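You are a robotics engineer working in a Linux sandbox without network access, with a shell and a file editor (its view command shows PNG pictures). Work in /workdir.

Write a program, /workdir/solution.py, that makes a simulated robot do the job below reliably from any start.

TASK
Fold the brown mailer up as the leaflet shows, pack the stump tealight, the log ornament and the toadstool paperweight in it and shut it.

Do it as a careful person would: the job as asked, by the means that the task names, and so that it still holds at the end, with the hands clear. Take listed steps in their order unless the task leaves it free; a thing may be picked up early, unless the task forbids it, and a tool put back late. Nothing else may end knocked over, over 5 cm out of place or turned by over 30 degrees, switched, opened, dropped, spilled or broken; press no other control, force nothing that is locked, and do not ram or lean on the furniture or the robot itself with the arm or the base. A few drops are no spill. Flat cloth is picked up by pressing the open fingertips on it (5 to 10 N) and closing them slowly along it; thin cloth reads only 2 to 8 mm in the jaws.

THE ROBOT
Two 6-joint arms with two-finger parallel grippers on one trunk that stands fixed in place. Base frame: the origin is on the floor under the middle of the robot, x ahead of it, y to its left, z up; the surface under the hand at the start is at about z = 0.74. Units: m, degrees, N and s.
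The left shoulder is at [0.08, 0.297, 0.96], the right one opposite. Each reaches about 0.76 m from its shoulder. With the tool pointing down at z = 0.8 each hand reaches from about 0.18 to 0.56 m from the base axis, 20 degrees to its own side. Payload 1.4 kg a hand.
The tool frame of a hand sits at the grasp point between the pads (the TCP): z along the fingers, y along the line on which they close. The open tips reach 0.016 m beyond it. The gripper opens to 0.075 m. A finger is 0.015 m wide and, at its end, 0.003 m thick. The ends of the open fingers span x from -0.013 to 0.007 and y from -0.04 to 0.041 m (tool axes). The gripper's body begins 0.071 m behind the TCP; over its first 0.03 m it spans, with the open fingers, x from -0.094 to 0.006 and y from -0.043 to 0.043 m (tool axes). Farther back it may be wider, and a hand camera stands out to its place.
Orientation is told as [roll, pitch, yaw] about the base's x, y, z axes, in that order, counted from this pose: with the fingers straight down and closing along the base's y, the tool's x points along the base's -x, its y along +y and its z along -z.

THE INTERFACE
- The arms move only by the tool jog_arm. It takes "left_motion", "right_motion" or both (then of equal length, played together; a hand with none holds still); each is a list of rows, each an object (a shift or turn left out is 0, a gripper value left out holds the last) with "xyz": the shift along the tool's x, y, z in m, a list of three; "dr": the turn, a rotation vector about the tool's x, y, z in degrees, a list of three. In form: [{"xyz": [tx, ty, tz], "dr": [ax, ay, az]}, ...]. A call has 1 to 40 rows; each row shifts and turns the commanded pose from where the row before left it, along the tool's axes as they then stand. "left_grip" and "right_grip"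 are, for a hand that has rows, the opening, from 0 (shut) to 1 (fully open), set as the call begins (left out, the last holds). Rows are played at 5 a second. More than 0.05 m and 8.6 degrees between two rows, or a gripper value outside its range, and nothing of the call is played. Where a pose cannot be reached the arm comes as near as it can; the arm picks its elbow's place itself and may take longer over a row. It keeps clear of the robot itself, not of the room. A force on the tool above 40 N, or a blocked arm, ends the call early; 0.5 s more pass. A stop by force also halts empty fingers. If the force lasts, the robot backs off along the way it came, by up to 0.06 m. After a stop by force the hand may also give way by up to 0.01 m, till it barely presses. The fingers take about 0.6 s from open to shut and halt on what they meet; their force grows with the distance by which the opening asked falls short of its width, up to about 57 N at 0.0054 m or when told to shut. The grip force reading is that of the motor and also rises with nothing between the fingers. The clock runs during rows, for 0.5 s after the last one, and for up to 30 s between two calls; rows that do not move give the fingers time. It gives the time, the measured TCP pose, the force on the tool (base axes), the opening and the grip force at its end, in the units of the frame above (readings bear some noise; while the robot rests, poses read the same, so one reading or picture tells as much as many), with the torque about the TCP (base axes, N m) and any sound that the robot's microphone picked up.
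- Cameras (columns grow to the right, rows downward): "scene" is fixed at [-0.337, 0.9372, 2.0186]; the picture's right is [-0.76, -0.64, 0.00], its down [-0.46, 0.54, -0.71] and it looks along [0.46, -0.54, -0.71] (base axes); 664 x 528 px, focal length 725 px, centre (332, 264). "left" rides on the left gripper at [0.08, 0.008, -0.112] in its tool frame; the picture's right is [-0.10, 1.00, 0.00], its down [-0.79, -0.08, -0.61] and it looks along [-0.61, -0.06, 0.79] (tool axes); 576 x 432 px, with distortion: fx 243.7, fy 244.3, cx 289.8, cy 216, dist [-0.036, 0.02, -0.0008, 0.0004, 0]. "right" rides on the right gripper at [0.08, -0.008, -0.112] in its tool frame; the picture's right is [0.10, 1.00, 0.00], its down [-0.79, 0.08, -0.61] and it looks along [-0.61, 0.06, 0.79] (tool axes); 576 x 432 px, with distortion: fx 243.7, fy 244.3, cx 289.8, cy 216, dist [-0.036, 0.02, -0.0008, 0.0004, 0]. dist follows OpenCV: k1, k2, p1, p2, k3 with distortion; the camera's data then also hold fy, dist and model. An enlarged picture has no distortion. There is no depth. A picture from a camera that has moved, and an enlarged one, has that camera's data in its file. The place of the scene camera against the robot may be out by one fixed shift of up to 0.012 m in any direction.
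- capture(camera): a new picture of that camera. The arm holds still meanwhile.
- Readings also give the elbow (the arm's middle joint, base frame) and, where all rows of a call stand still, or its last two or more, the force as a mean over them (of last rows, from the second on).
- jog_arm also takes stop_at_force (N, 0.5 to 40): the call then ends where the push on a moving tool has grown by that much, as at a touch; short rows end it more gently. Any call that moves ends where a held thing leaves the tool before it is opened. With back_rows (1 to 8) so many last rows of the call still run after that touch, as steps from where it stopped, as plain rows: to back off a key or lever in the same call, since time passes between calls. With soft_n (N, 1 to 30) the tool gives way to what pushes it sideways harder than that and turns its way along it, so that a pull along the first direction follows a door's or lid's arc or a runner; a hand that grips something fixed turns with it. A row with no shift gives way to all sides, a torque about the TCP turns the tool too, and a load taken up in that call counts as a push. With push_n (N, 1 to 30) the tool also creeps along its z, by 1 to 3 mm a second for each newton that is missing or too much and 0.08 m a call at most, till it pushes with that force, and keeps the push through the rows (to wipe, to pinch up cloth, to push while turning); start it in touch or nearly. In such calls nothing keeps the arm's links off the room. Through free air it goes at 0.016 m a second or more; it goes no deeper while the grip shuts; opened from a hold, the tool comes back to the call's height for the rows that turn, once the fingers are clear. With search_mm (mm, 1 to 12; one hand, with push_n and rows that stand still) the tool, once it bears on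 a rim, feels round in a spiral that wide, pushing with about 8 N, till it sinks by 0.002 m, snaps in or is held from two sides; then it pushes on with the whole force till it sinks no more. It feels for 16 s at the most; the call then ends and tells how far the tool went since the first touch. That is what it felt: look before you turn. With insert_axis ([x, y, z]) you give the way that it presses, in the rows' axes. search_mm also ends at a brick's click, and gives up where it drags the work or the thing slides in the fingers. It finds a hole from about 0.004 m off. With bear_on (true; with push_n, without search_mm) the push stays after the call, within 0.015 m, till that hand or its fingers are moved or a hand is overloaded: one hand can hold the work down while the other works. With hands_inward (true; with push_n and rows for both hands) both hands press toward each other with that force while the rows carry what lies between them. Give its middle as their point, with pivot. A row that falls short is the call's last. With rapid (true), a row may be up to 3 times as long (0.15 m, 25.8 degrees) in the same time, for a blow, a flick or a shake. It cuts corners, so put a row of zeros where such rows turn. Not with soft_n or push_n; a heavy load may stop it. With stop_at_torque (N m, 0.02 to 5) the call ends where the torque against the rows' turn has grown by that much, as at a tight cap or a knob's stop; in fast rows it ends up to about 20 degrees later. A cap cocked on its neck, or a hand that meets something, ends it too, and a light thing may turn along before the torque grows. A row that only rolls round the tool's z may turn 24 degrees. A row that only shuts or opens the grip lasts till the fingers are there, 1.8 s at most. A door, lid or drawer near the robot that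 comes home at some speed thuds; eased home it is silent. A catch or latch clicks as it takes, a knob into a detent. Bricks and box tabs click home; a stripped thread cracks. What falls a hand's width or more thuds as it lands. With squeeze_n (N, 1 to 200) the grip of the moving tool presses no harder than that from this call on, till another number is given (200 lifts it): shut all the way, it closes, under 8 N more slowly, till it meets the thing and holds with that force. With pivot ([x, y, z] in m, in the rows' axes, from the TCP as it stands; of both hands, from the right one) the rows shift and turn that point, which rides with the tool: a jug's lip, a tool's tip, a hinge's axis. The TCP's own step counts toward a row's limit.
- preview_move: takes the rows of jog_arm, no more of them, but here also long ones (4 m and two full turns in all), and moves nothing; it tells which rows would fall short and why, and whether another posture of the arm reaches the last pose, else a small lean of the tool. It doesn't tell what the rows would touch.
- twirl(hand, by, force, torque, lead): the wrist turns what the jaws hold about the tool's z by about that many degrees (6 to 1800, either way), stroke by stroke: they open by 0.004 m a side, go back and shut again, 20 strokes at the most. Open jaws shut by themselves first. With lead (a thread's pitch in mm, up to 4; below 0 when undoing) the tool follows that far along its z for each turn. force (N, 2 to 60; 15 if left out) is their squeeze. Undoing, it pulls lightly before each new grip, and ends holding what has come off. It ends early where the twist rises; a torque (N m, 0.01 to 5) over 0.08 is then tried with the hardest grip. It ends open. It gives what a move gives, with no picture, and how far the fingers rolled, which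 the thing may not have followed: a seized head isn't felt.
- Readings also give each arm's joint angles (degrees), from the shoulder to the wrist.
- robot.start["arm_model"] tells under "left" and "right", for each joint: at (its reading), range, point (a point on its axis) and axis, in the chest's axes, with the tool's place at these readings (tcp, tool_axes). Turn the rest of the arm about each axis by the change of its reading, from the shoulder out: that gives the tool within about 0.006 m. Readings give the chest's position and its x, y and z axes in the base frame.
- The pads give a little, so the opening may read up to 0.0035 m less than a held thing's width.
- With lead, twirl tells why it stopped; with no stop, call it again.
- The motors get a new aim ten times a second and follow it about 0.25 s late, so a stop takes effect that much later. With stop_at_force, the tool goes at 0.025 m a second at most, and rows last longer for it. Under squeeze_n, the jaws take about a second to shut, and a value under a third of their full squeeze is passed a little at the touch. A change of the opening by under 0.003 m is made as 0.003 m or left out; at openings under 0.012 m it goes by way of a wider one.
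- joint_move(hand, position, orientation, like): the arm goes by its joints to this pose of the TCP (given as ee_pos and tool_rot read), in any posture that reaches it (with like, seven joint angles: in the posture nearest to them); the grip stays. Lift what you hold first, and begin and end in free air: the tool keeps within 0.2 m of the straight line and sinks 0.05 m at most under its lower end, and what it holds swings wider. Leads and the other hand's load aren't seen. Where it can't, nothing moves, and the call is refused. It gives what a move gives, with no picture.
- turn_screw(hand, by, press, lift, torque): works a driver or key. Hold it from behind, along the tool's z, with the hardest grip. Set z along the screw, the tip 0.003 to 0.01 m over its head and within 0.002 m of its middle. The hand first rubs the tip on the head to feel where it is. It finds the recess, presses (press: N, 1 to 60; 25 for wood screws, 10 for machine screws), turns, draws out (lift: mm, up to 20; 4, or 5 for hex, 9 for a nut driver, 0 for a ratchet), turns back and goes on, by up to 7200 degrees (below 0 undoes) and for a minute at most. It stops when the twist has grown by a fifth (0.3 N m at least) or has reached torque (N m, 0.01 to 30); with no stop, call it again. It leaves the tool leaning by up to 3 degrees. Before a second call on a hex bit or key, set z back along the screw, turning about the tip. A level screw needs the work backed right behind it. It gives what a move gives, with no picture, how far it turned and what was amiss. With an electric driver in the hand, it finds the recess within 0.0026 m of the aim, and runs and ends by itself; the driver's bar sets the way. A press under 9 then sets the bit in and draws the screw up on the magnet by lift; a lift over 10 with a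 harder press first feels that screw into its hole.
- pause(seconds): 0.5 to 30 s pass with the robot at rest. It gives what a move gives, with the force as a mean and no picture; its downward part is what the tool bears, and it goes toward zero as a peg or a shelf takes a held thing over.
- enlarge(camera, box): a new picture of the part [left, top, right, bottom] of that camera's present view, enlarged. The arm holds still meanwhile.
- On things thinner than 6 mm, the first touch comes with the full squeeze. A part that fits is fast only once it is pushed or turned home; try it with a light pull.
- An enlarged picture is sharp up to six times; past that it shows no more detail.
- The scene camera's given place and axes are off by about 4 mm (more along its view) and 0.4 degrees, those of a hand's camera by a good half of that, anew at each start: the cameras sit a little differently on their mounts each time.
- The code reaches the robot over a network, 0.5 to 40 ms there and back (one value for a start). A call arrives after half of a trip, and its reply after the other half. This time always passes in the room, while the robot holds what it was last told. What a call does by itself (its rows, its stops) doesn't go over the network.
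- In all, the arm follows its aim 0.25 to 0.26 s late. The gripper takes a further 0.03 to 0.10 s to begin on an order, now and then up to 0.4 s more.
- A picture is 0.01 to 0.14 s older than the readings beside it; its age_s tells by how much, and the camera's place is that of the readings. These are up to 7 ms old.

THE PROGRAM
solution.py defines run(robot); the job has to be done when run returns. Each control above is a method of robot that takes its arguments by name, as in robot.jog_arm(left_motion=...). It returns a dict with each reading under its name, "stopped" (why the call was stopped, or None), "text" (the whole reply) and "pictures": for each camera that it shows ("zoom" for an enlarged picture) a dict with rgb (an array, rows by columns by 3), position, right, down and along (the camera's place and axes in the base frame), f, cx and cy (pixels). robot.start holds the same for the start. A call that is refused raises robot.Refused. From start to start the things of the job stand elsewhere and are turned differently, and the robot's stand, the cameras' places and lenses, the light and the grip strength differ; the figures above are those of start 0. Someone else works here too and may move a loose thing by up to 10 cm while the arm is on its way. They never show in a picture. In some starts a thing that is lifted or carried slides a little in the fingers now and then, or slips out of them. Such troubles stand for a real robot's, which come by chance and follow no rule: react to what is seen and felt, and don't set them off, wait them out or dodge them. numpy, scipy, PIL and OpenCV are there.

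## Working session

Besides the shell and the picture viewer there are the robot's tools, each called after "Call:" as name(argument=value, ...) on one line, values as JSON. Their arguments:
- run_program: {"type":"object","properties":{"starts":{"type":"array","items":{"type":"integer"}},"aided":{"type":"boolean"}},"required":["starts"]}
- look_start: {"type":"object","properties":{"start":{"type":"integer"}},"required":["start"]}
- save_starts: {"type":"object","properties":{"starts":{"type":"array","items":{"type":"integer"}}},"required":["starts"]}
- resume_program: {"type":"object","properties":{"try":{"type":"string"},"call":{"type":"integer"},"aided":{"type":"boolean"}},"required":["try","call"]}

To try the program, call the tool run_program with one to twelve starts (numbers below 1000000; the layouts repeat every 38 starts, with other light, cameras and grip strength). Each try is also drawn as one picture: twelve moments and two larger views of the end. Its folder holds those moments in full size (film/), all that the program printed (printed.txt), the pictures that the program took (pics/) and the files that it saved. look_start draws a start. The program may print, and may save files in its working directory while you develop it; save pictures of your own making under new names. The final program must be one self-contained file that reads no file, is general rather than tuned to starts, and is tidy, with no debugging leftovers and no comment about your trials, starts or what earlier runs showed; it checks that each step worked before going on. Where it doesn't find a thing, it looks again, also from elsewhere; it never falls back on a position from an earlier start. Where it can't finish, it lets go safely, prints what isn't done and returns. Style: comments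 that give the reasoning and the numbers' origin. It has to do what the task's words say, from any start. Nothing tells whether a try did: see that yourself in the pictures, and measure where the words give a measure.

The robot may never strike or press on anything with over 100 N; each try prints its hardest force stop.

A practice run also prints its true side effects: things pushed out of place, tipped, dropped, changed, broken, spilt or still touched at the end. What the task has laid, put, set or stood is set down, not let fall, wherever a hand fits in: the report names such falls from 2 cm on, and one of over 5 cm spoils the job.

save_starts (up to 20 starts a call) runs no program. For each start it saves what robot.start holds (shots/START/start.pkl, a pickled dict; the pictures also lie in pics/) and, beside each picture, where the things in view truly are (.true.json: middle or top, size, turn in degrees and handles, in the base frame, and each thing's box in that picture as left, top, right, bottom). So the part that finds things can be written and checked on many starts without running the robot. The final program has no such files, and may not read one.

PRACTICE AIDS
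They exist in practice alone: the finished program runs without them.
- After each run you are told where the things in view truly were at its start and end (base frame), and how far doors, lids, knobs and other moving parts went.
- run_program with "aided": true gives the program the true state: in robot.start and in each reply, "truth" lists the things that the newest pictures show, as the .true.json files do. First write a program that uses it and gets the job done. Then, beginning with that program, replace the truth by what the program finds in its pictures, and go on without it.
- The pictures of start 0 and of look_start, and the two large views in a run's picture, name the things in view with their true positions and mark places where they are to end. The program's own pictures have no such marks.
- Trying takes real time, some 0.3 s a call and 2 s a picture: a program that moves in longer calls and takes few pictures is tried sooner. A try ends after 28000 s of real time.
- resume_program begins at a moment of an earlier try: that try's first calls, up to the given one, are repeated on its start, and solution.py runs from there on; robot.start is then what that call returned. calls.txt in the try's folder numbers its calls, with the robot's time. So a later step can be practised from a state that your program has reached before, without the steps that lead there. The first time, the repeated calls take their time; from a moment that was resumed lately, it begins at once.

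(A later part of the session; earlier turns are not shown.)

View /workdir/runs/061_start36/film.png

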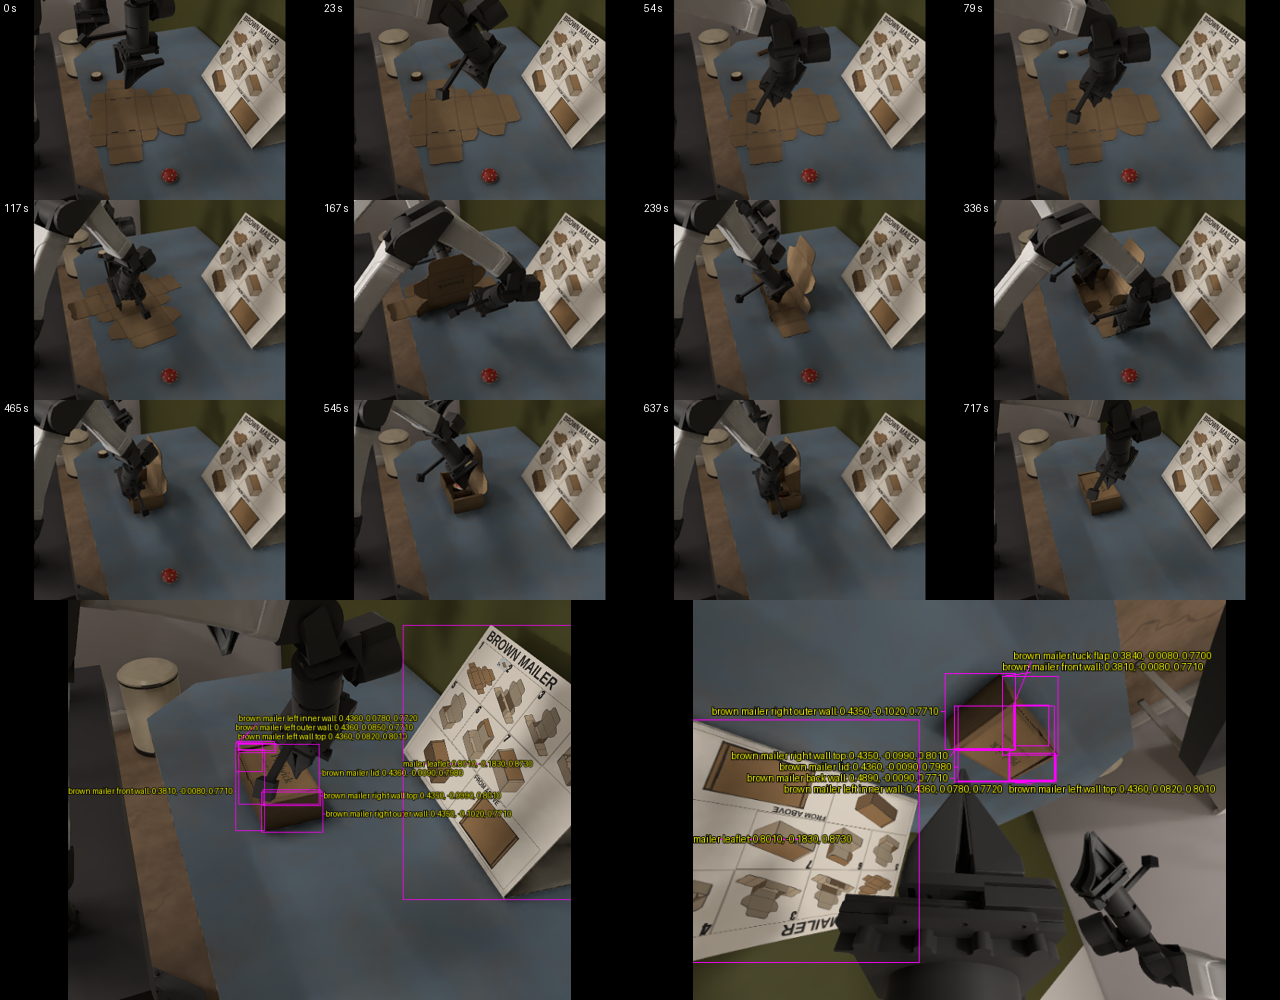

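```bash
cd /workdir; grep -B7 -A4 "out of reach" runs/061_start36/log.txt | cut -c1-330; grep -B3 -A2 "out of reach" runs/061_start94/log.txt | cut -c1-330;  grep -h "out of reach" runs/060_start56/log.txt | cut -c1-330
```

```text
  388s roll_side:257 R (35,47,38)>(28,70,30) F(3,-3,-2) w44.1 | F:89 B:83 fe+:90 be+:90 o+:90 t+:84 i+:53 fe-:88 be-:89 o-:42 (440,-2,-89,0)
  389s press_side:258 R (32,95,22)>(34,82,25) F(0,1,-1) w44.1 | F:89 B:84 fe+:90 be+:90 o+:90 t+:88 i+:60 fe-:88 be-:89 o-:42 (440,-2,-89,0)
  392s press_side:259 R (32,95,22)>(36,89,25) F(3,-3,-3) w10.9 | F:89 B:84 fe+:90 be+:90 o+:90 t+:68 i+:112 fe-:88 be-:89 o-:42 (441,-1,-89,0)
  394s press_side:260 R (-44,144,-64)>(31,91,14) F(9,-4,-27) w10.5 | F:89 B:84 fe+:90 be+:90 o+:90 t+:68 i+:112 fe-:88 be-:89 o-:42 (441,-1,-89,0)
!! #261 jog_arm 4 heard: click, click
  396s press_side:261 R (-44,144,-64)>(34,91,14) F(5,-2,-24) w12.1 | F:89 B:85 fe+:90 be+:90 o+:90 t+:81 i+:100 fe-:88 be-:89 o-:42 (441,-1,-89,0)
  398s press_side:262 R (21,101,2)>(37,90,19) F(2,-2,-8) w12.5 | F:89 B:85 fe+:90 be+:90 o+:90 t+:81 i+:100 fe-:88 be-:89 o-:42 (441,-1,-89,0)
!! #263 jog_arm 2 right hand out of reach, approached as far as the arm can: row 1 (row 1: the arm can't take that pose from this posture; short by 0.0 m and 5.0 degrees)
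  400s press_side:264 R (38,90,20)>(38,90,20) F(0,0,-1) w29.6 | F:89 B:88 fe+:90 be+:90 o+:90 t+:80 i+:99 fe-:88 be-:89 o-:42 (441,-1,-89,0)
!! WITHDRAW ['lock_side:1778', 'press_side:1748', 'move:2121', 'move:844']
  402s withdraw:266 R (38,90,20)>(38,90,20) F(0,0,0) w45.6 | F:89 B:88 fe+:90 be+:90 o+:90 t+:80 i+:99 fe-:88 be-:89 o-:42 (441,-1,-89,0)
  403s withdraw:267 R (32,90,24)>(32,90,21) F(-2,1,1) w45.6 | F:89 B:88 fe+:90 be+:90 o+:90 t+:80 i+:99 fe-:88 be-:89 o-:42 (441,-1,-89,0)
!! #242 jog_arm 4 heard: click, click
  370s press_side:242 R (-45,143,-63)>(29,94,11) F(5,-4,-25) w12.3 | F:89 B:83 fe+:90 be+:90 o+:90 t+:82 i+:98 fe-:89 be-:89 o-:41 (433,-1,-88,0)
  372s press_side:243 R (21,101,2)>(34,94,19) F(4,-2,-9) w12.3 | F:89 B:84 fe+:90 be+:90 o+:90 t+:82 i+:98 fe-:89 be-:89 o-:41 (433,-1,-88,0)
!! #244 jog_arm 2 right hand out of reach, approached as far as the arm can: row 1 (row 1: the arm can't take that pose from this posture; short by 0.0 m and 6.0 degrees)
  374s press_side:245 R (35,94,21)>(35,94,21) F(0,-1,0) w30.3 | F:89 B:88 fe+:90 be+:90 o+:90 t+:82 i+:97 fe-:89 be-:89 o-:41 (433,-1,-88,0)
!! WITHDRAW ['lock_side:1778', 'press_side:1748', 'move:2121', 'move:844']
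!! #309 jog_arm 2 right hand out of reach, approached as far as the arm can: row 1 (row 1: the arm can't take that pose from this posture; short by 0.0 m and 5.0 degrees)
!! #338 jog_arm 2 right hand out of reach, approached as far as the arm can: row 1 (row 1: the arm can't take that pose from this posture; short by 0.0 m and 4.0 degrees)
```

```bash
cd /workdir; for s in 19 34 35 80 0 9 25; do echo == $s; grep -E "catch_edge|start_walls|SEE.*B=|WITHDRAW" runs/061_start$s/log.txt | head -13 | grep -v "start_walls:.* F(.*w59" | cut -c1-150; done
```

```text
== 19
SEE 107  0.84 0.71 card98 (372,-35,-3) moved (0,0,0) base=0/0 B=0/0 | err 
  108s catch_edge:109 R (-28,107,16)>(-27,107,18) F(0,0,0) w24.9 |  (373,-36,-4,0)
  110s catch_edge:110 R (-30,110,1)>(-29,108,5) F(0,-1,-4) w24.9 |  (373,-36,-4,0)
  112s catch_edge:111 R (-19,57,24)>(-28,97,6) F(-1,-10,-2) w25.8 |  (373,-36,-4,0)
  114s start_walls:112 R (-29,7,132)>(-36,16,129) F(3,-2,0) w24.9 | base:5 B:5 (373,-36,-4,5)
  116s start_walls:113 R (-28,104,94)>(-27,105,91) F(-3,0,1) w24.9 | base:5 B:5 (373,-36,-4,5)
SEE 114  0.83 0.69 card98 (372,-36,-3) moved (0,-1,0) base=5/5 B=5/5 | err 
!! WITHDRAW ['achieve:1916', 'act:2149', 'start_walls:1536']
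SEE 125  0.85 0.67 0.68 card98 (374,-36,-3) moved (1,0,0) base=6/6 B=6/6 F=-1/0 | err 
== 34
  94s start_walls:103 L (-28,72,14)>(-28,71,16) F(1,-1,-1) w60.3 |  (365,-31,1,0)
  97s start_walls:104 L (-71,103,-37)>(-30,71,6) F(-1,-5,-22) w60.1 |  (365,-31,1,0)
SEE 105  0.73 0.67 card98 (368,-36,1) moved (0,1,0) base=0/0 B=0/0 | err 
  100s catch_edge:107 R (-28,107,16)>(-26,107,18) F(1,0,-1) w25.1 |  (365,-31,1,0)
  101s catch_edge:108 R (-30,109,1)>(-29,108,5) F(2,-1,-2) w25.1 |  (365,-31,1,0)
  103s catch_edge:109 R (-22,58,21)>(-27,98,6) F(-2,-10,0) w25.7 |  (365,-31,1,0)
  105s start_walls:110 R (-30,7,132)>(-34,14,131) F(1,-1,0) w25.1 | base:5 F:3 B:5 (365,-31,1,5)
  107s start_walls:111 R (-28,104,94)>(-26,103,92) F(-3,0,-1) w25.1 | base:5 F:3 B:5 (365,-31,1,5)
SEE 112  0.82 0.66 card98 (368,-38,1) moved (0,-2,0) base=5/5 B=6/5 | err 
!! WITHDRAW ['achieve:1916', 'act:2149', 'start_walls:1536']
SEE 123  0.73 0.67 0.66 card99 (368,-37,1) moved (0,1,0) base=6/6 B=6/6 F=2/3 | err 
  121s start_walls:126 L (-28,72,14)>(-28,70,18) F(0,1,-1) w60.1 | base:6 F:3 B:6 (365,-31,1,6)
  124s start_walls:127 L (-71,103,-38)>(-30,72,6) F(1,-5,-22) w60.1 | base:6 F:3 B:6 (365,-31,1,6)
== 35
  86s start_walls:87 L (-28,72,14)>(-29,69,17) F(1,0,-2) w60.5 |  (370,-27,-4,0)
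  89s start_walls:88 L (-75,96,-38)>(-32,72,4) F(0,-4,-22) w60.5 |  (370,-27,-4,0)
SEE 89  0.75 0.70 card95 (371,-29,-4) moved (0,-1,0) base=0/0 B=0/0 | err 
  92s catch_edge:91 R (-28,107,16)>(-26,105,17) F(-2,-1,0) w25.0 |  (370,-27,-4,0)
  93s catch_edge:92 R (-30,110,1)>(-28,107,5) F(3,-2,-4) w25.0 |  (370,-27,-4,0)
  95s catch_edge:93 R (-18,56,25)>(-28,96,7) F(0,-10,0) w25.8 |  (370,-27,-4,0)
  97s start_walls:94 R (-28,7,132)>(-27,14,131) F(0,-1,0) w25.0 | base:5 B:5 (370,-27,-4,5)
  99s start_walls:95 R (-28,104,94)>(-29,103,94) F(-1,0,1) w25.0 | base:5 B:5 (370,-27,-4,5)
SEE 96  0.74 0.72 card95 (371,-30,-4) moved (0,-1,0) base=6/5 B=6/5 | err 
!! WITHDRAW ['achieve:1916', 'act:2149', 'start_walls:1536']
SEE 107  0.81 0.69 0.68 card98 (371,-29,-4) moved (0,1,0) base=6/6 B=6/6 F=-2/-1 | err 
  113s start_walls:110 L (-28,72,14)>(-27,69,17) F(0,0,-1) w60.1 | base:6 B:6 (370,-27,-4,6)
  116s start_walls:111 L (-75,96,-38)>(-30,71,4) F(1,-4,-20) w60.1 | base:6 B:6 (370,-27,-4,6)
== 80
  105s start_walls:107 L (-28,72,14)>(-28,71,16) F(-1,0,-2) w60.1 |  (350,-27,-2,0)
  108s start_walls:108 L (-71,98,-33)>(-31,70,4) F(1,-5,-22) w60.1 |  (350,-27,-2,0)
SEE 109  0.83 0.67 card96 (347,-25,-3) moved (0,0,0) base=0/0 B=0/0 | err 
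  110s catch_edge:111 R (-28,107,16)>(-25,106,21) F(-1,0,0) w25.0 |  (350,-27,-2,0)
  112s catch_edge:112 R (-30,110,2)>(-29,108,4) F(-1,0,-1) w25.0 |  (350,-27,-2,0)
  114s catch_edge:113 R (-16,57,25)>(-27,96,6) F(1,-10,1) w25.7 |  (350,-27,-2,0)
  116s start_walls:114 R (-27,8,134)>(-27,14,130) F(0,0,2) w25.0 | base:5 B:5 (350,-27,-2,5)
  118s start_walls:115 R (-28,104,94)>(-28,104,91) F(1,0,0) w25.0 | base:5 B:5 (350,-27,-2,5)
SEE 116  0.82 0.72 card96 (348,-26,-3) moved (0,-1,0) base=5/5 B=4/5 | err 
!! WITHDRAW ['achieve:1916', 'act:2149', 'start_walls:1536']
SEE 127  0.83 0.66 0.64 card98 (347,-26,-3) moved (0,0,0) base=6/5 B=6/5 F=-3/-1 | err 
  133s start_walls:130 L (-28,72,14)>(-26,70,16) F(-1,-1,-2) w60.1 | base:5 B:5 (350,-27,-2,5)
== 0
SEE 74  0.76 0.61 card94 (391,-23,-7) moved (0,-1,0) base=0/0 B=0/0 | err 
  73s catch_edge:76 R (-28,107,16)>(-27,108,18) F(1,-1,-1) w25.0 |  (391,-20,-7,0)
  74s catch_edge:77 R (-30,110,1)>(-30,109,5) F(0,0,-2) w25.0 |  (391,-20,-7,0)
  76s catch_edge:78 R (-18,54,26)>(-28,97,6) F(-1,-10,1) w25.7 |  (391,-20,-7,0)
  78s start_walls:79 R (-29,7,131)>(-30,40,130) F(1,-9,-5) w25.6 | base:46 F:8 B:46 o-:4 (393,-3,-7,46)
  80s start_walls:80 R (-28,104,94)>(-27,105,93) F(3,0,0) w25.0 | base:15 B:15 o-:3 (392,-18,-7,15)
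SEE 81  0.72 0.68 card96 (391,-23,-7) moved (0,0,0) base=16/15 B=15/15 | err 
  82s start_walls:83 R (-28,128,46)>(-29,129,46) F(0,1,0) w40.0 | base:15 B:15 o-:3 (392,-18,-7,15)
  84s start_walls:84 R (-28,78,32)>(-27,80,35) F(-2,-1,1) w40.0 | base:15 B:15 o-:3 (392,-18,-7,15)
  86s start_walls:85 R (-28,78,32)>(-28,79,38) F(0,-1,-1) w2.7 | base:12 F:12 B:12 o-:2 (391,-19,-7,12)
== 9
SEE 106  0.65 0.66 card96 (389,27,-176) moved (0,0,0) base=0/0 B=0/0 | err 
  112s catch_edge:108 L (-28,107,16)>(-23,106,18) F(1,0,0) w25.0 |  (383,29,-177,0)
  113s catch_edge:109 L (-30,110,1)>(-27,109,6) F(1,-1,-6) w25.0 |  (383,29,-177,0)
  115s catch_edge:110 L (-20,56,24)>(-26,97,7) F(1,-10,-1) w25.8 |  (383,29,-177,0)
  117s start_walls:111 L (-30,7,131)>(-29,45,126) F(-3,-9,-6) w25.6 | base:43 F:10 B:43 o+:5 (384,14,-177,43)
  120s start_walls:112 L (-28,104,94)>(-28,103,94) F(-2,2,0) w25.0 | base:13 B:13 o+:3 (383,27,-177,13)
SEE 113  0.68 0.63 card94 (389,28,-176) moved (0,1,0) base=14/13 B=13/13 | err 
  121s start_walls:115 L (-28,130,38)>(-28,129,38) F(3,2,-1) w40.0 | base:13 B:13 o+:3 (383,27,-177,13)
  122s start_walls:116 L (-28,79,27)>(-28,79,28) F(1,-1,-1) w40.0 | base:13 B:13 o+:3 (383,27,-177,13)
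  125s start_walls:117 L (-28,79,27)>(-27,77,32) F(0,0,-1) w2.4 | base:10 F:15 B:10 o+:2 (383,28,-177,10)
== 25
  99s start_walls:100 L (-28,72,14)>(-28,70,17) F(0,0,-2) w60.0 |  (390,-31,-4,0)
  102s start_walls:101 L (-77,96,-41)>(-31,71,4) F(-1,-4,-21) w60.0 |  (390,-31,-4,0)
SEE 102  0.74 0.67 card97 (389,-32,-4) moved (0,-1,0) base=0/0 B=0/0 | err 
  105s catch_edge:104 R (-28,107,16)>(-27,107,18) F(3,-2,0) w24.8 |  (390,-31,-4,0)
  106s catch_edge:105 R (-30,110,1)>(-29,108,5) F(2,-1,-3) w24.8 |  (390,-31,-4,0)
  108s catch_edge:106 R (-20,56,24)>(-28,96,6) F(1,-10,-1) w25.6 |  (390,-31,-4,0)
  110s start_walls:107 R (-30,7,131)>(-29,42,127) F(0,-8,-5) w25.6 | base:44 F:9 B:44 o-:4 (391,-15,-4,44)
  112s start_walls:108 R (-28,104,94)>(-28,104,92) F(1,1,0) w24.8 | base:13 B:13 o-:3 (390,-30,-4,13)
SEE 109  0.64 0.67 card96 (389,-32,-4) moved (0,0,0) base=14/13 B=14/13 | err 
  114s start_walls:111 R (-28,130,40)>(-28,129,39) F(0,0,-1) w40.0 | base:13 B:13 o-:3 (390,-30,-4,13)
  116s start_walls:112 R (-28,79,28)>(-27,79,30) F(0,-1,-1) w40.0 | base:13 B:13 o-:3 (390,-30,-4,13)
  119s start_walls:113 R (-28,79,28)>(-27,77,33) F(0,-1,-1) w2.4 | base:10 F:15 B:10 o-:2 (390,-30,-4,10)
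  120s start_walls:114 L (-28,97,90)>(-29,98,87) F(-2,1,0) w60.0 | base:10 F:15 B:10 o-:2 (390,-30,-4,10)
```

```bash
cd /workdir; cat src/a_geom.py src/b_belief.py
```

```text
from contextlib import contextmanager, suppress
from functools import partial

import cv2
import numpy as np
from scipy.ndimage import gaussian_filter1d, map_coordinates
from scipy.spatial import cKDTree

# Lengths are in mm and angles in degrees everywhere but at the robot's interface.

# ------------------------------------------------------------------ rotations

UP = np.array([0., 0., 1.])
DOWNWARD = np.diag([-1., 1., -1.])      # the tool's axes at roll = pitch = yaw = 0


def turn(vector):
    """Rotation matrix of a rotation vector."""
    return cv2.Rodrigues(np.radians(np.asarray(vector, float)))[0]


def turn_vector(R):
    return np.degrees(cv2.Rodrigues(np.ascontiguousarray(R))[0][:, 0])


def rx(angle):
    return turn((angle, 0, 0))


def ry(angle):
    return turn((0, angle, 0))


def rz(angle):
    return turn((0, 0, angle))


def cos(angle):
    return np.cos(np.radians(angle))


def sin(angle):
    return np.sin(np.radians(angle))


def wrap(angle):
    return (angle + 180) % 360 - 180


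def unit(v):
    return v / np.linalg.norm(v, axis=-1, keepdims=True)


def cross(a, b):
    """np.cross for single vectors, without its overhead."""
    return np.array([a[1] * b[2] - a[2] * b[1], a[2] * b[0] - a[0] * b[2], a[0] * b[1] - a[1] * b[0]])


def attitude(yaw, lean=0, roll=0):
    """Tool axes. The fingers' fins point toward yaw and the camera sits opposite; lean
    swings the tips toward yaw, roll swings them toward yaw + 90."""
    return rz(yaw) @ rx(roll) @ ry(-lean) @ DOWNWARD


def blend(a, b, share):
    """The pose that lies this share of the way from a to b."""
    return a[0] + share * (b[0] - a[0]), a[1] @ turn(share * turn_vector(a[1].T @ b[1]))


# ------------------------------------------------------------------- the arms

HANDS = ('left', 'right')
SIDE = {'left': 1, 'right': -1}
# Link sizes and joint ranges are those of robot.start["arm_model"], the ranges less 2 degrees.
# The elbow is also kept bent: near full stretch it cannot follow its command.
WRIST = np.array([-44., 0., -166.3])    # where the last two axes meet, in the tool frame
UPPER_ARM, FOREARM, WRIST_LINK = 264., 252.3, 74.
JOINT_RANGE = np.array([[-145, 145], [-88, 118], [25, 175], [-88, 88], [-88, 88], [-118, 118]])


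def joints(hand, p, R):
    """Angles, points and axes of the six joints for a tool pose; None if it is out of reach."""
    wrist = p + R @ WRIST
    foot = np.array([60., 300. * SIDE[hand], 960.])
    swing = np.arctan2(wrist[1] - foot[1], wrist[0] - foot[0])
    out = np.array([np.cos(swing), np.sin(swing), 0.])
    across = np.array([-out[1], out[0], 0.])
    z = R[:, 2]
    link_pitch = np.arctan2(z @ out, z[2]) % (2 * np.pi)
    link = np.sin(link_pitch) * out + np.cos(link_pitch) * UP
    fifth = cross(link, across)
    shoulder, fourth = foot + 20 * out, wrist - WRIST_LINK * link
    span = fourth - shoulder
    length = np.linalg.norm(span)
    cosine = (UPPER_ARM ** 2 + length ** 2 - FOREARM ** 2) / (2 * UPPER_ARM * length)
    if abs(cosine) > 1:
        return None
    upper_pitch = np.arctan2(span @ out, span[2]) - np.arccos(cosine)
    elbow = shoulder + UPPER_ARM * (np.sin(upper_pitch) * out + np.cos(upper_pitch) * UP)
    fore = fourth - elbow
    fore_pitch = np.arctan2(fore @ out, fore[2]) % (2 * np.pi) + np.radians(13.76)   # the forearm's crank
    spin = np.arctan2(-R[:, 0] @ cross(z, fifth), -R[:, 0] @ fifth)
    angles = np.degrees([swing, upper_pitch, fore_pitch - upper_pitch, link_pitch - fore_pitch,
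                         np.arcsin(np.clip(z @ across, -1, 1)), spin])
    return (angles, np.array([foot, shoulder, elbow, fourth, wrist, wrist]),
            np.array([UP, across, across, across, fifth, z]))


def joint_margin(hand, p, R):
    """Degrees left to the nearest joint limit."""
    solution = joints(hand, p, R)
    if solution is None:
        return -99.
    return np.minimum(solution[0] - JOINT_RANGE[:, 0], JOINT_RANGE[:, 1] - solution[0]).min()


def block(x0, x1, y0, y1, z0, z1):
    return np.array([[x, y, z] for x in (x0, x1) for y in (y0, y1) for z in (z0, z1)], float)


def fingers(opening):
    """The fingers and their carrier as convex pieces in the tool frame."""
    def cut(side, z, x0, x1, thickness):
        return [[x, side * (opening / 2 + y), z] for x in (x0, x1) for y in (0, thickness)]
    pieces = [block(-94, 6, -43, 43, -92, -68)]
    for s in (1, -1):
        pieces.append(np.array(cut(s, 16, -7, 5, 2.5) + cut(s, -10, -28, 6, 7) + cut(s, -42, -58, 6, 19), float))
        pieces.append(np.array(cut(s, -42, -58, 6, 19) + cut(s, -58, -96, 6, 19) + cut(s, -68, -96, 6, 19), float))
    return pieces


def hand_points(opening):
    """Points all over the hand, its camera and its wrist in the tool frame."""
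    pieces = fingers(opening) + [block(68, 105, -22, 22, -140, -100), block(-74, -14, -30, 30, -200, -92)]
    return np.unique(np.concatenate([(piece[:, None] + piece[None]).reshape(-1, 3) / 2 for piece in pieces]), axis=0)


def off_chest(points):
    """Distance to the slab that carries the arms, as the scene camera shows it."""
    return np.linalg.norm(np.maximum(abs(points - (55, 0, 835)) - (122, 440, 30), 0), axis=-1).min()


# ----------------------------------------------------------------- the mailer

# The blank, measured on enlarged pictures of it lying flat. Its frame has the origin on the
# table under the middle of the base, u along the base's length and v toward the lid.
TABLE = 740.
CARD = 3.


def cut_blank():
    """name: (parent panel, a point of the crease, its axis, outline), parents first."""
    def symmetric(half):
        return half + [(-u, v) for u, v in half][::-1]
    ear = [(89.8, 56.5), (137, 56.5), (141, 60.5), (141, 95.5), (116, 110.5), (89.8, 110.5)]
    wing = [(82.2, 116), (90, 116), (98, 119.5), (106, 125), (119, 139), (133, 160), (133, 194), (82.2, 211)]
    outer = [(93.3, -55.3), (152.3, -55.3), (152.3, 55.3), (93.3, 55.3)]
    top = [(152.3, -52), (159, -51.5), (159, 51.5), (152.3, 52)]
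    inner = [(159, -51.5), (217.5, -48.8), (217.5, 48.8), (159, 51.5)]
    tuck = [(78, 218), (78, 249), (76.3, 257.4), (71.6, 264.6), (64.4, 269.3), (56, 271)]
    front = [(3.5, -103.5), (8, -107), (10, -113), (91.3, -113), (91.3, -54)]
    # The base has no crease of its own; its angle tells how far it is tipped up about the back one.
    panels = {'base': (None, (0, 54), (-1, 0), symmetric([(93.3, -54), (93.3, 54)])),
              'front': ('base', (0, -54), (-1, 0), symmetric(front)),
              'back': ('base', (0, 54), (1, 0), symmetric([(91.3, 54), (91.3, 113)])),
              'lid': ('back', (0, 113), (1, 0), symmetric([(82.5, 113), (82.5, 218)])),
              'tuck': ('lid', (0, 218), (1, 0), symmetric(tuck))}
    for end, s in (('+', 1), ('-', -1)):
        for name, parent, crease, outline, flip in (
                ('front ear', 'front', 89.8, ear, -1), ('back ear', 'back', 89.8, ear, 1),
                ('wing', 'lid', 82.2, wing, 1), ('outer', 'base', 93.3, outer, 1),
                ('top', 'outer' + end, 152.3, top, 1), ('inner', 'top' + end, 159, inner, 1)):
            panels[name + end] = (parent, (s * crease, 0), (0, -s), [(s * u, flip * v) for u, v in outline][::s * flip])
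    return {name: (parent, np.array([*point, 0.]), np.array([*axis, 0.]), np.array(outline, float))
            for name, (parent, point, axis, outline) in panels.items()}


PANELS = cut_blank()
CREASES = list(PANELS)
SLOTS = [np.array([(u - 2.2, v - 11), (u - 2.2, v + 11), (u + 2.2, v + 11), (u + 2.2, v - 11)])
         for u in (-87.3, 87.3) for v in (-28.5, 28.5)]


def fold(angles):
    """Per panel the (R, t) that carries a point of the flat blank's mid-plane into the mailer's frame."""
    placed = {}
    for name, (parent, point, axis, _) in PANELS.items():
        (R, t), Q = placed.get(parent, (np.eye(3), UP * CARD / 2)), turn(axis * angles.get(name, 0))
        placed[name] = R @ Q, R @ (point - Q @ point) + t
    return placed


def within(outline, points):
    a, b = outline[None], np.roll(outline, -1, 0)[None]
    x, y = points[:, :1], points[:, 1:2]
    with np.errstate(divide='ignore', invalid='ignore'):
        left_of = x < a[..., 0] + (y - a[..., 1]) * (b[..., 0] - a[..., 0]) / (b[..., 1] - a[..., 1])
    return (((a[..., 1] > y) != (b[..., 1] > y)) & left_of).sum(1) % 2 == 1


def rim(outline, step=4.):
    """Points along an anticlockwise outline, and the outward normal at each."""
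    points, normals = [], []
    for a, b in zip(outline, np.roll(outline, -1, 0)):
        count = max(1, round(np.linalg.norm(b - a) / step))
        points += [a + (b - a) * (i + .5) / count for i in range(count)]
        normals += [unit(b - a) @ [[0, -1], [1, 0]]] * count
    return np.array(points), np.array(normals)


def cut_edges():
    """Per panel, points on its cut edges with their outward normals."""
    edges = {}
    for name, (*_, outline) in PANELS.items():
        points, normals = rim(outline)
        cut = ~np.any([within(other[3], points + .6 * normals) for other in PANELS.values()], 0)
        if name.startswith('inner'):        # the tabs stand out of this edge
            cut &= ~((abs(points[:, 0]) > 217) & (abs(abs(points[:, 1]) - 29) < 12))
        parts = [(points[cut], normals[cut])] + [rim(slot) for slot in SLOTS if name == 'base']
        edges[name] = tuple(np.pad(np.concatenate(part), ((0, 0), (0, 1))) for part in zip(*parts))
    return edges


def face_points(outline, step=10):
    """Points all over a panel."""
    grid = np.stack(np.meshgrid(*map(np.arange, outline.min(0), outline.max(0), (step, step))), -1).reshape(-1, 2)
    return np.pad(np.r_[rim(outline, step)[0], grid[within(outline, grid)]], ((0, 0), (0, 1)))


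EDGES = cut_edges()
FACES = {name: face_points(outline) for name, (*_, outline) in PANELS.items()}


# ------------------------------------------------------------ the three things

def rings(*sections):
    """Points round the z axis, for each (radius, height)."""
    return np.array([[r * cos(a), r * sin(a), z] for r, z in sections for a in range(0, 360, 20)])


# Convex shapes as measured in the pictures, standing on z = 0. The log lies along x.
LOG, STUMP, TOADSTOOL = 'log ornament', 'stump tealight', 'toadstool paperweight'
SHAPES = {LOG: rings((10.3, -35), (10.3, 35)) @ ry(90) + 10 * UP,
          STUMP: rings((25.5, 0), (23, 20)),
          TOADSTOOL: rings((20, 0), (23, 6), (19, 14), (9, 20))}


# ------------------------------------------------- what is known of the errors

def tool_reading(reply, hand):
    roll, pitch, yaw = reply[hand + '_tool_rot']
    return np.array(reply[hand + '_ee_pos']) * 1000, rz(yaw) @ ry(pitch) @ rx(roll) @ DOWNWARD


def hinge_twist(point, axis):
    """(w, v) such that a point X moves by w x X + v for each degree about this axis."""
    return np.radians(np.r_[axis, cross(point, axis)])


class Belief:
    """A Gaussian over the arms' and cameras' errors, the mailer's place and its crease angles.

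    The hands lie several degrees off their readings, mostly through offsets of the joints and
    flex under the arm's weight. Every picture of the mailer, whose shape is known, measures that."""

    def __init__(self):
        terms = [('scene', 0, [5, 5, 7, .5, .5, .5]),           # shift and turn, as the cameras are specified
                 ('jitter', 0, [1] * 6),                        # what is left over, anew for each picture
                 ('mailer', 0, [300, 300, 180]),
                 ('creases', 0, [.2] * len(CREASES))]
        for hand in HANDS:
            terms += [(hand + ' offset', 0, [3] * 6),
                      (hand + ' flex', [0, .05, 0, .55, .75, 2], [.01, .1, .1, .3, .3, 1]),     # degrees per N m
                      (hand + ' foot', [0, 0, 0, 0, -.6, 0], [9, 7, 5, .4, .4, .01]),
                      (hand + ' mount', 0, [1.5, 1.5, 2.5, .2, .2, .2])]
        self.at, means, spreads = {}, [], []
        for name, mean, spread in terms:
            self.at[name] = slice(len(means), len(means) + len(spread))
            means += list(np.broadcast_to(mean, len(spread)))
            spreads += spread
        self.x, self.P = np.array(means, float), np.diag(np.square(spreads))

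    def index(self, crease):
        return self.at['creases'].start + CREASES.index(crease)

    def reset(self, where, mean, spread):
        """Forget these terms and start them anew."""
        where = np.atleast_1d(np.arange(len(self.x))[where])
        self.P[where, :] = self.P[:, where] = 0
        self.x[where], self.P[where, where] = mean, np.square(spread)

    def loosen(self, where, spread):
        where = np.atleast_1d(np.arange(len(self.x))[where])
        self.P[where, where] += np.square(spread)

    def angles(self, x=None):
        return dict(zip(CREASES, (self.x if x is None else x)[self.at['creases']]))

    def frame(self, x=None):
        """The mailer's (R, t) in the base frame."""
        cx, cy, yaw = (self.x if x is None else x)[self.at['mailer']]
        return rz(yaw), np.array([cx, cy, TABLE])

    def arm_error(self, hand, p, R, x):
        """The rigid motion (Q, t) from the read to the true hand, and its twists by the terms."""
        twists = np.zeros((len(x), 6))
        solution = joints(hand, p, R)
        if solution is None:
            return np.eye(3), np.zeros(3), twists
        _, points, axes = solution
        # The links' weights in N, where they act, and the last joint that carries each.
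        weights = ((14.4, points[1:3].mean(0), 1), (9.6, points[2:4].mean(0), 2), (4.6, points[3:5].mean(0), 3),
                   (3.9, points[4], 4), (7.4, p + R @ [-40, 0, -100], 5))
        foot = x[self.at[hand + ' foot']]
        Q = turn(foot[3:])
        t = points[0] - Q @ points[0] + foot[:3]
        twists[self.at[hand + ' foot']] = np.r_[np.eye(6)[3:], [hinge_twist(points[0], a) for a in np.eye(3)]]
        for j, (offset, flex) in enumerate(zip(x[self.at[hand + ' offset']], x[self.at[hand + ' flex']])):
            torque = sum(-w * cross(c - points[j], UP) @ axes[j] for w, c, last in weights if last >= j) / 1000
            twist = hinge_twist(Q @ points[j] + t, Q @ axes[j])
            twists[self.at[hand + ' offset'].start + j] = twist
            twists[self.at[hand + ' flex'].start + j] = twist * torque
            step = turn(axes[j] * (offset + flex * torque))
            Q, t = Q @ step, t + Q @ (points[j] - step @ points[j])
        return Q, t, twists

    def true_pose(self, hand, p, R):
        Q, t, _ = self.arm_error(hand, p, R, self.x)
        return Q @ p + t, Q @ R

    def read_pose(self, hand, p, R):
        """The reading at which the hand truly has this pose."""
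        guess = p, R
        for _ in range(4):
            Q, t, _ = self.arm_error(hand, *guess, self.x)
            guess = Q.T @ (p - t), Q.T @ R
        return guess

    def camera(self, view, x):
        """The true place and axes of a view's camera, and their twists by the terms."""
        if view.name == 'scene':
            Q, t, twists = np.eye(3), np.zeros(3), np.zeros((len(x), 6))
        else:
            Q, t, twists = self.arm_error(view.name, *view.tool, x)
        c, R = Q @ view.position + t, Q @ view.axes
        for term in ('scene' if view.name == 'scene' else view.name + ' mount', 'jitter'):
            error = x[self.at[term]]
            c, R = c + R @ error[:3], R @ turn(error[3:])
            twists[self.at[term]] = np.r_[np.c_[np.zeros((3, 3)), R.T], [hinge_twist(c, a) for a in R.T]]
        return c, R, twists

    def panels(self, x):
        """Per panel its (R, t) in the base frame and its twists by the terms."""
        M, origin = self.frame(x)
        slide = np.zeros((len(x), 6))
        slide[self.at['mailer']] = [*np.eye(6)[3:5], hinge_twist(origin, UP)]
        placed = {}
        for name, (R, t) in fold(self.angles(x)).items():
            R, t = M @ R, M @ t + origin
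            parent, point, axis, _ = PANELS[name]
            twists = (placed[parent][2] if parent else slide).copy()
            twists[self.index(name)] = hinge_twist(R @ point + t, R @ axis)
            placed[name] = R, t, twists
        return placed
```

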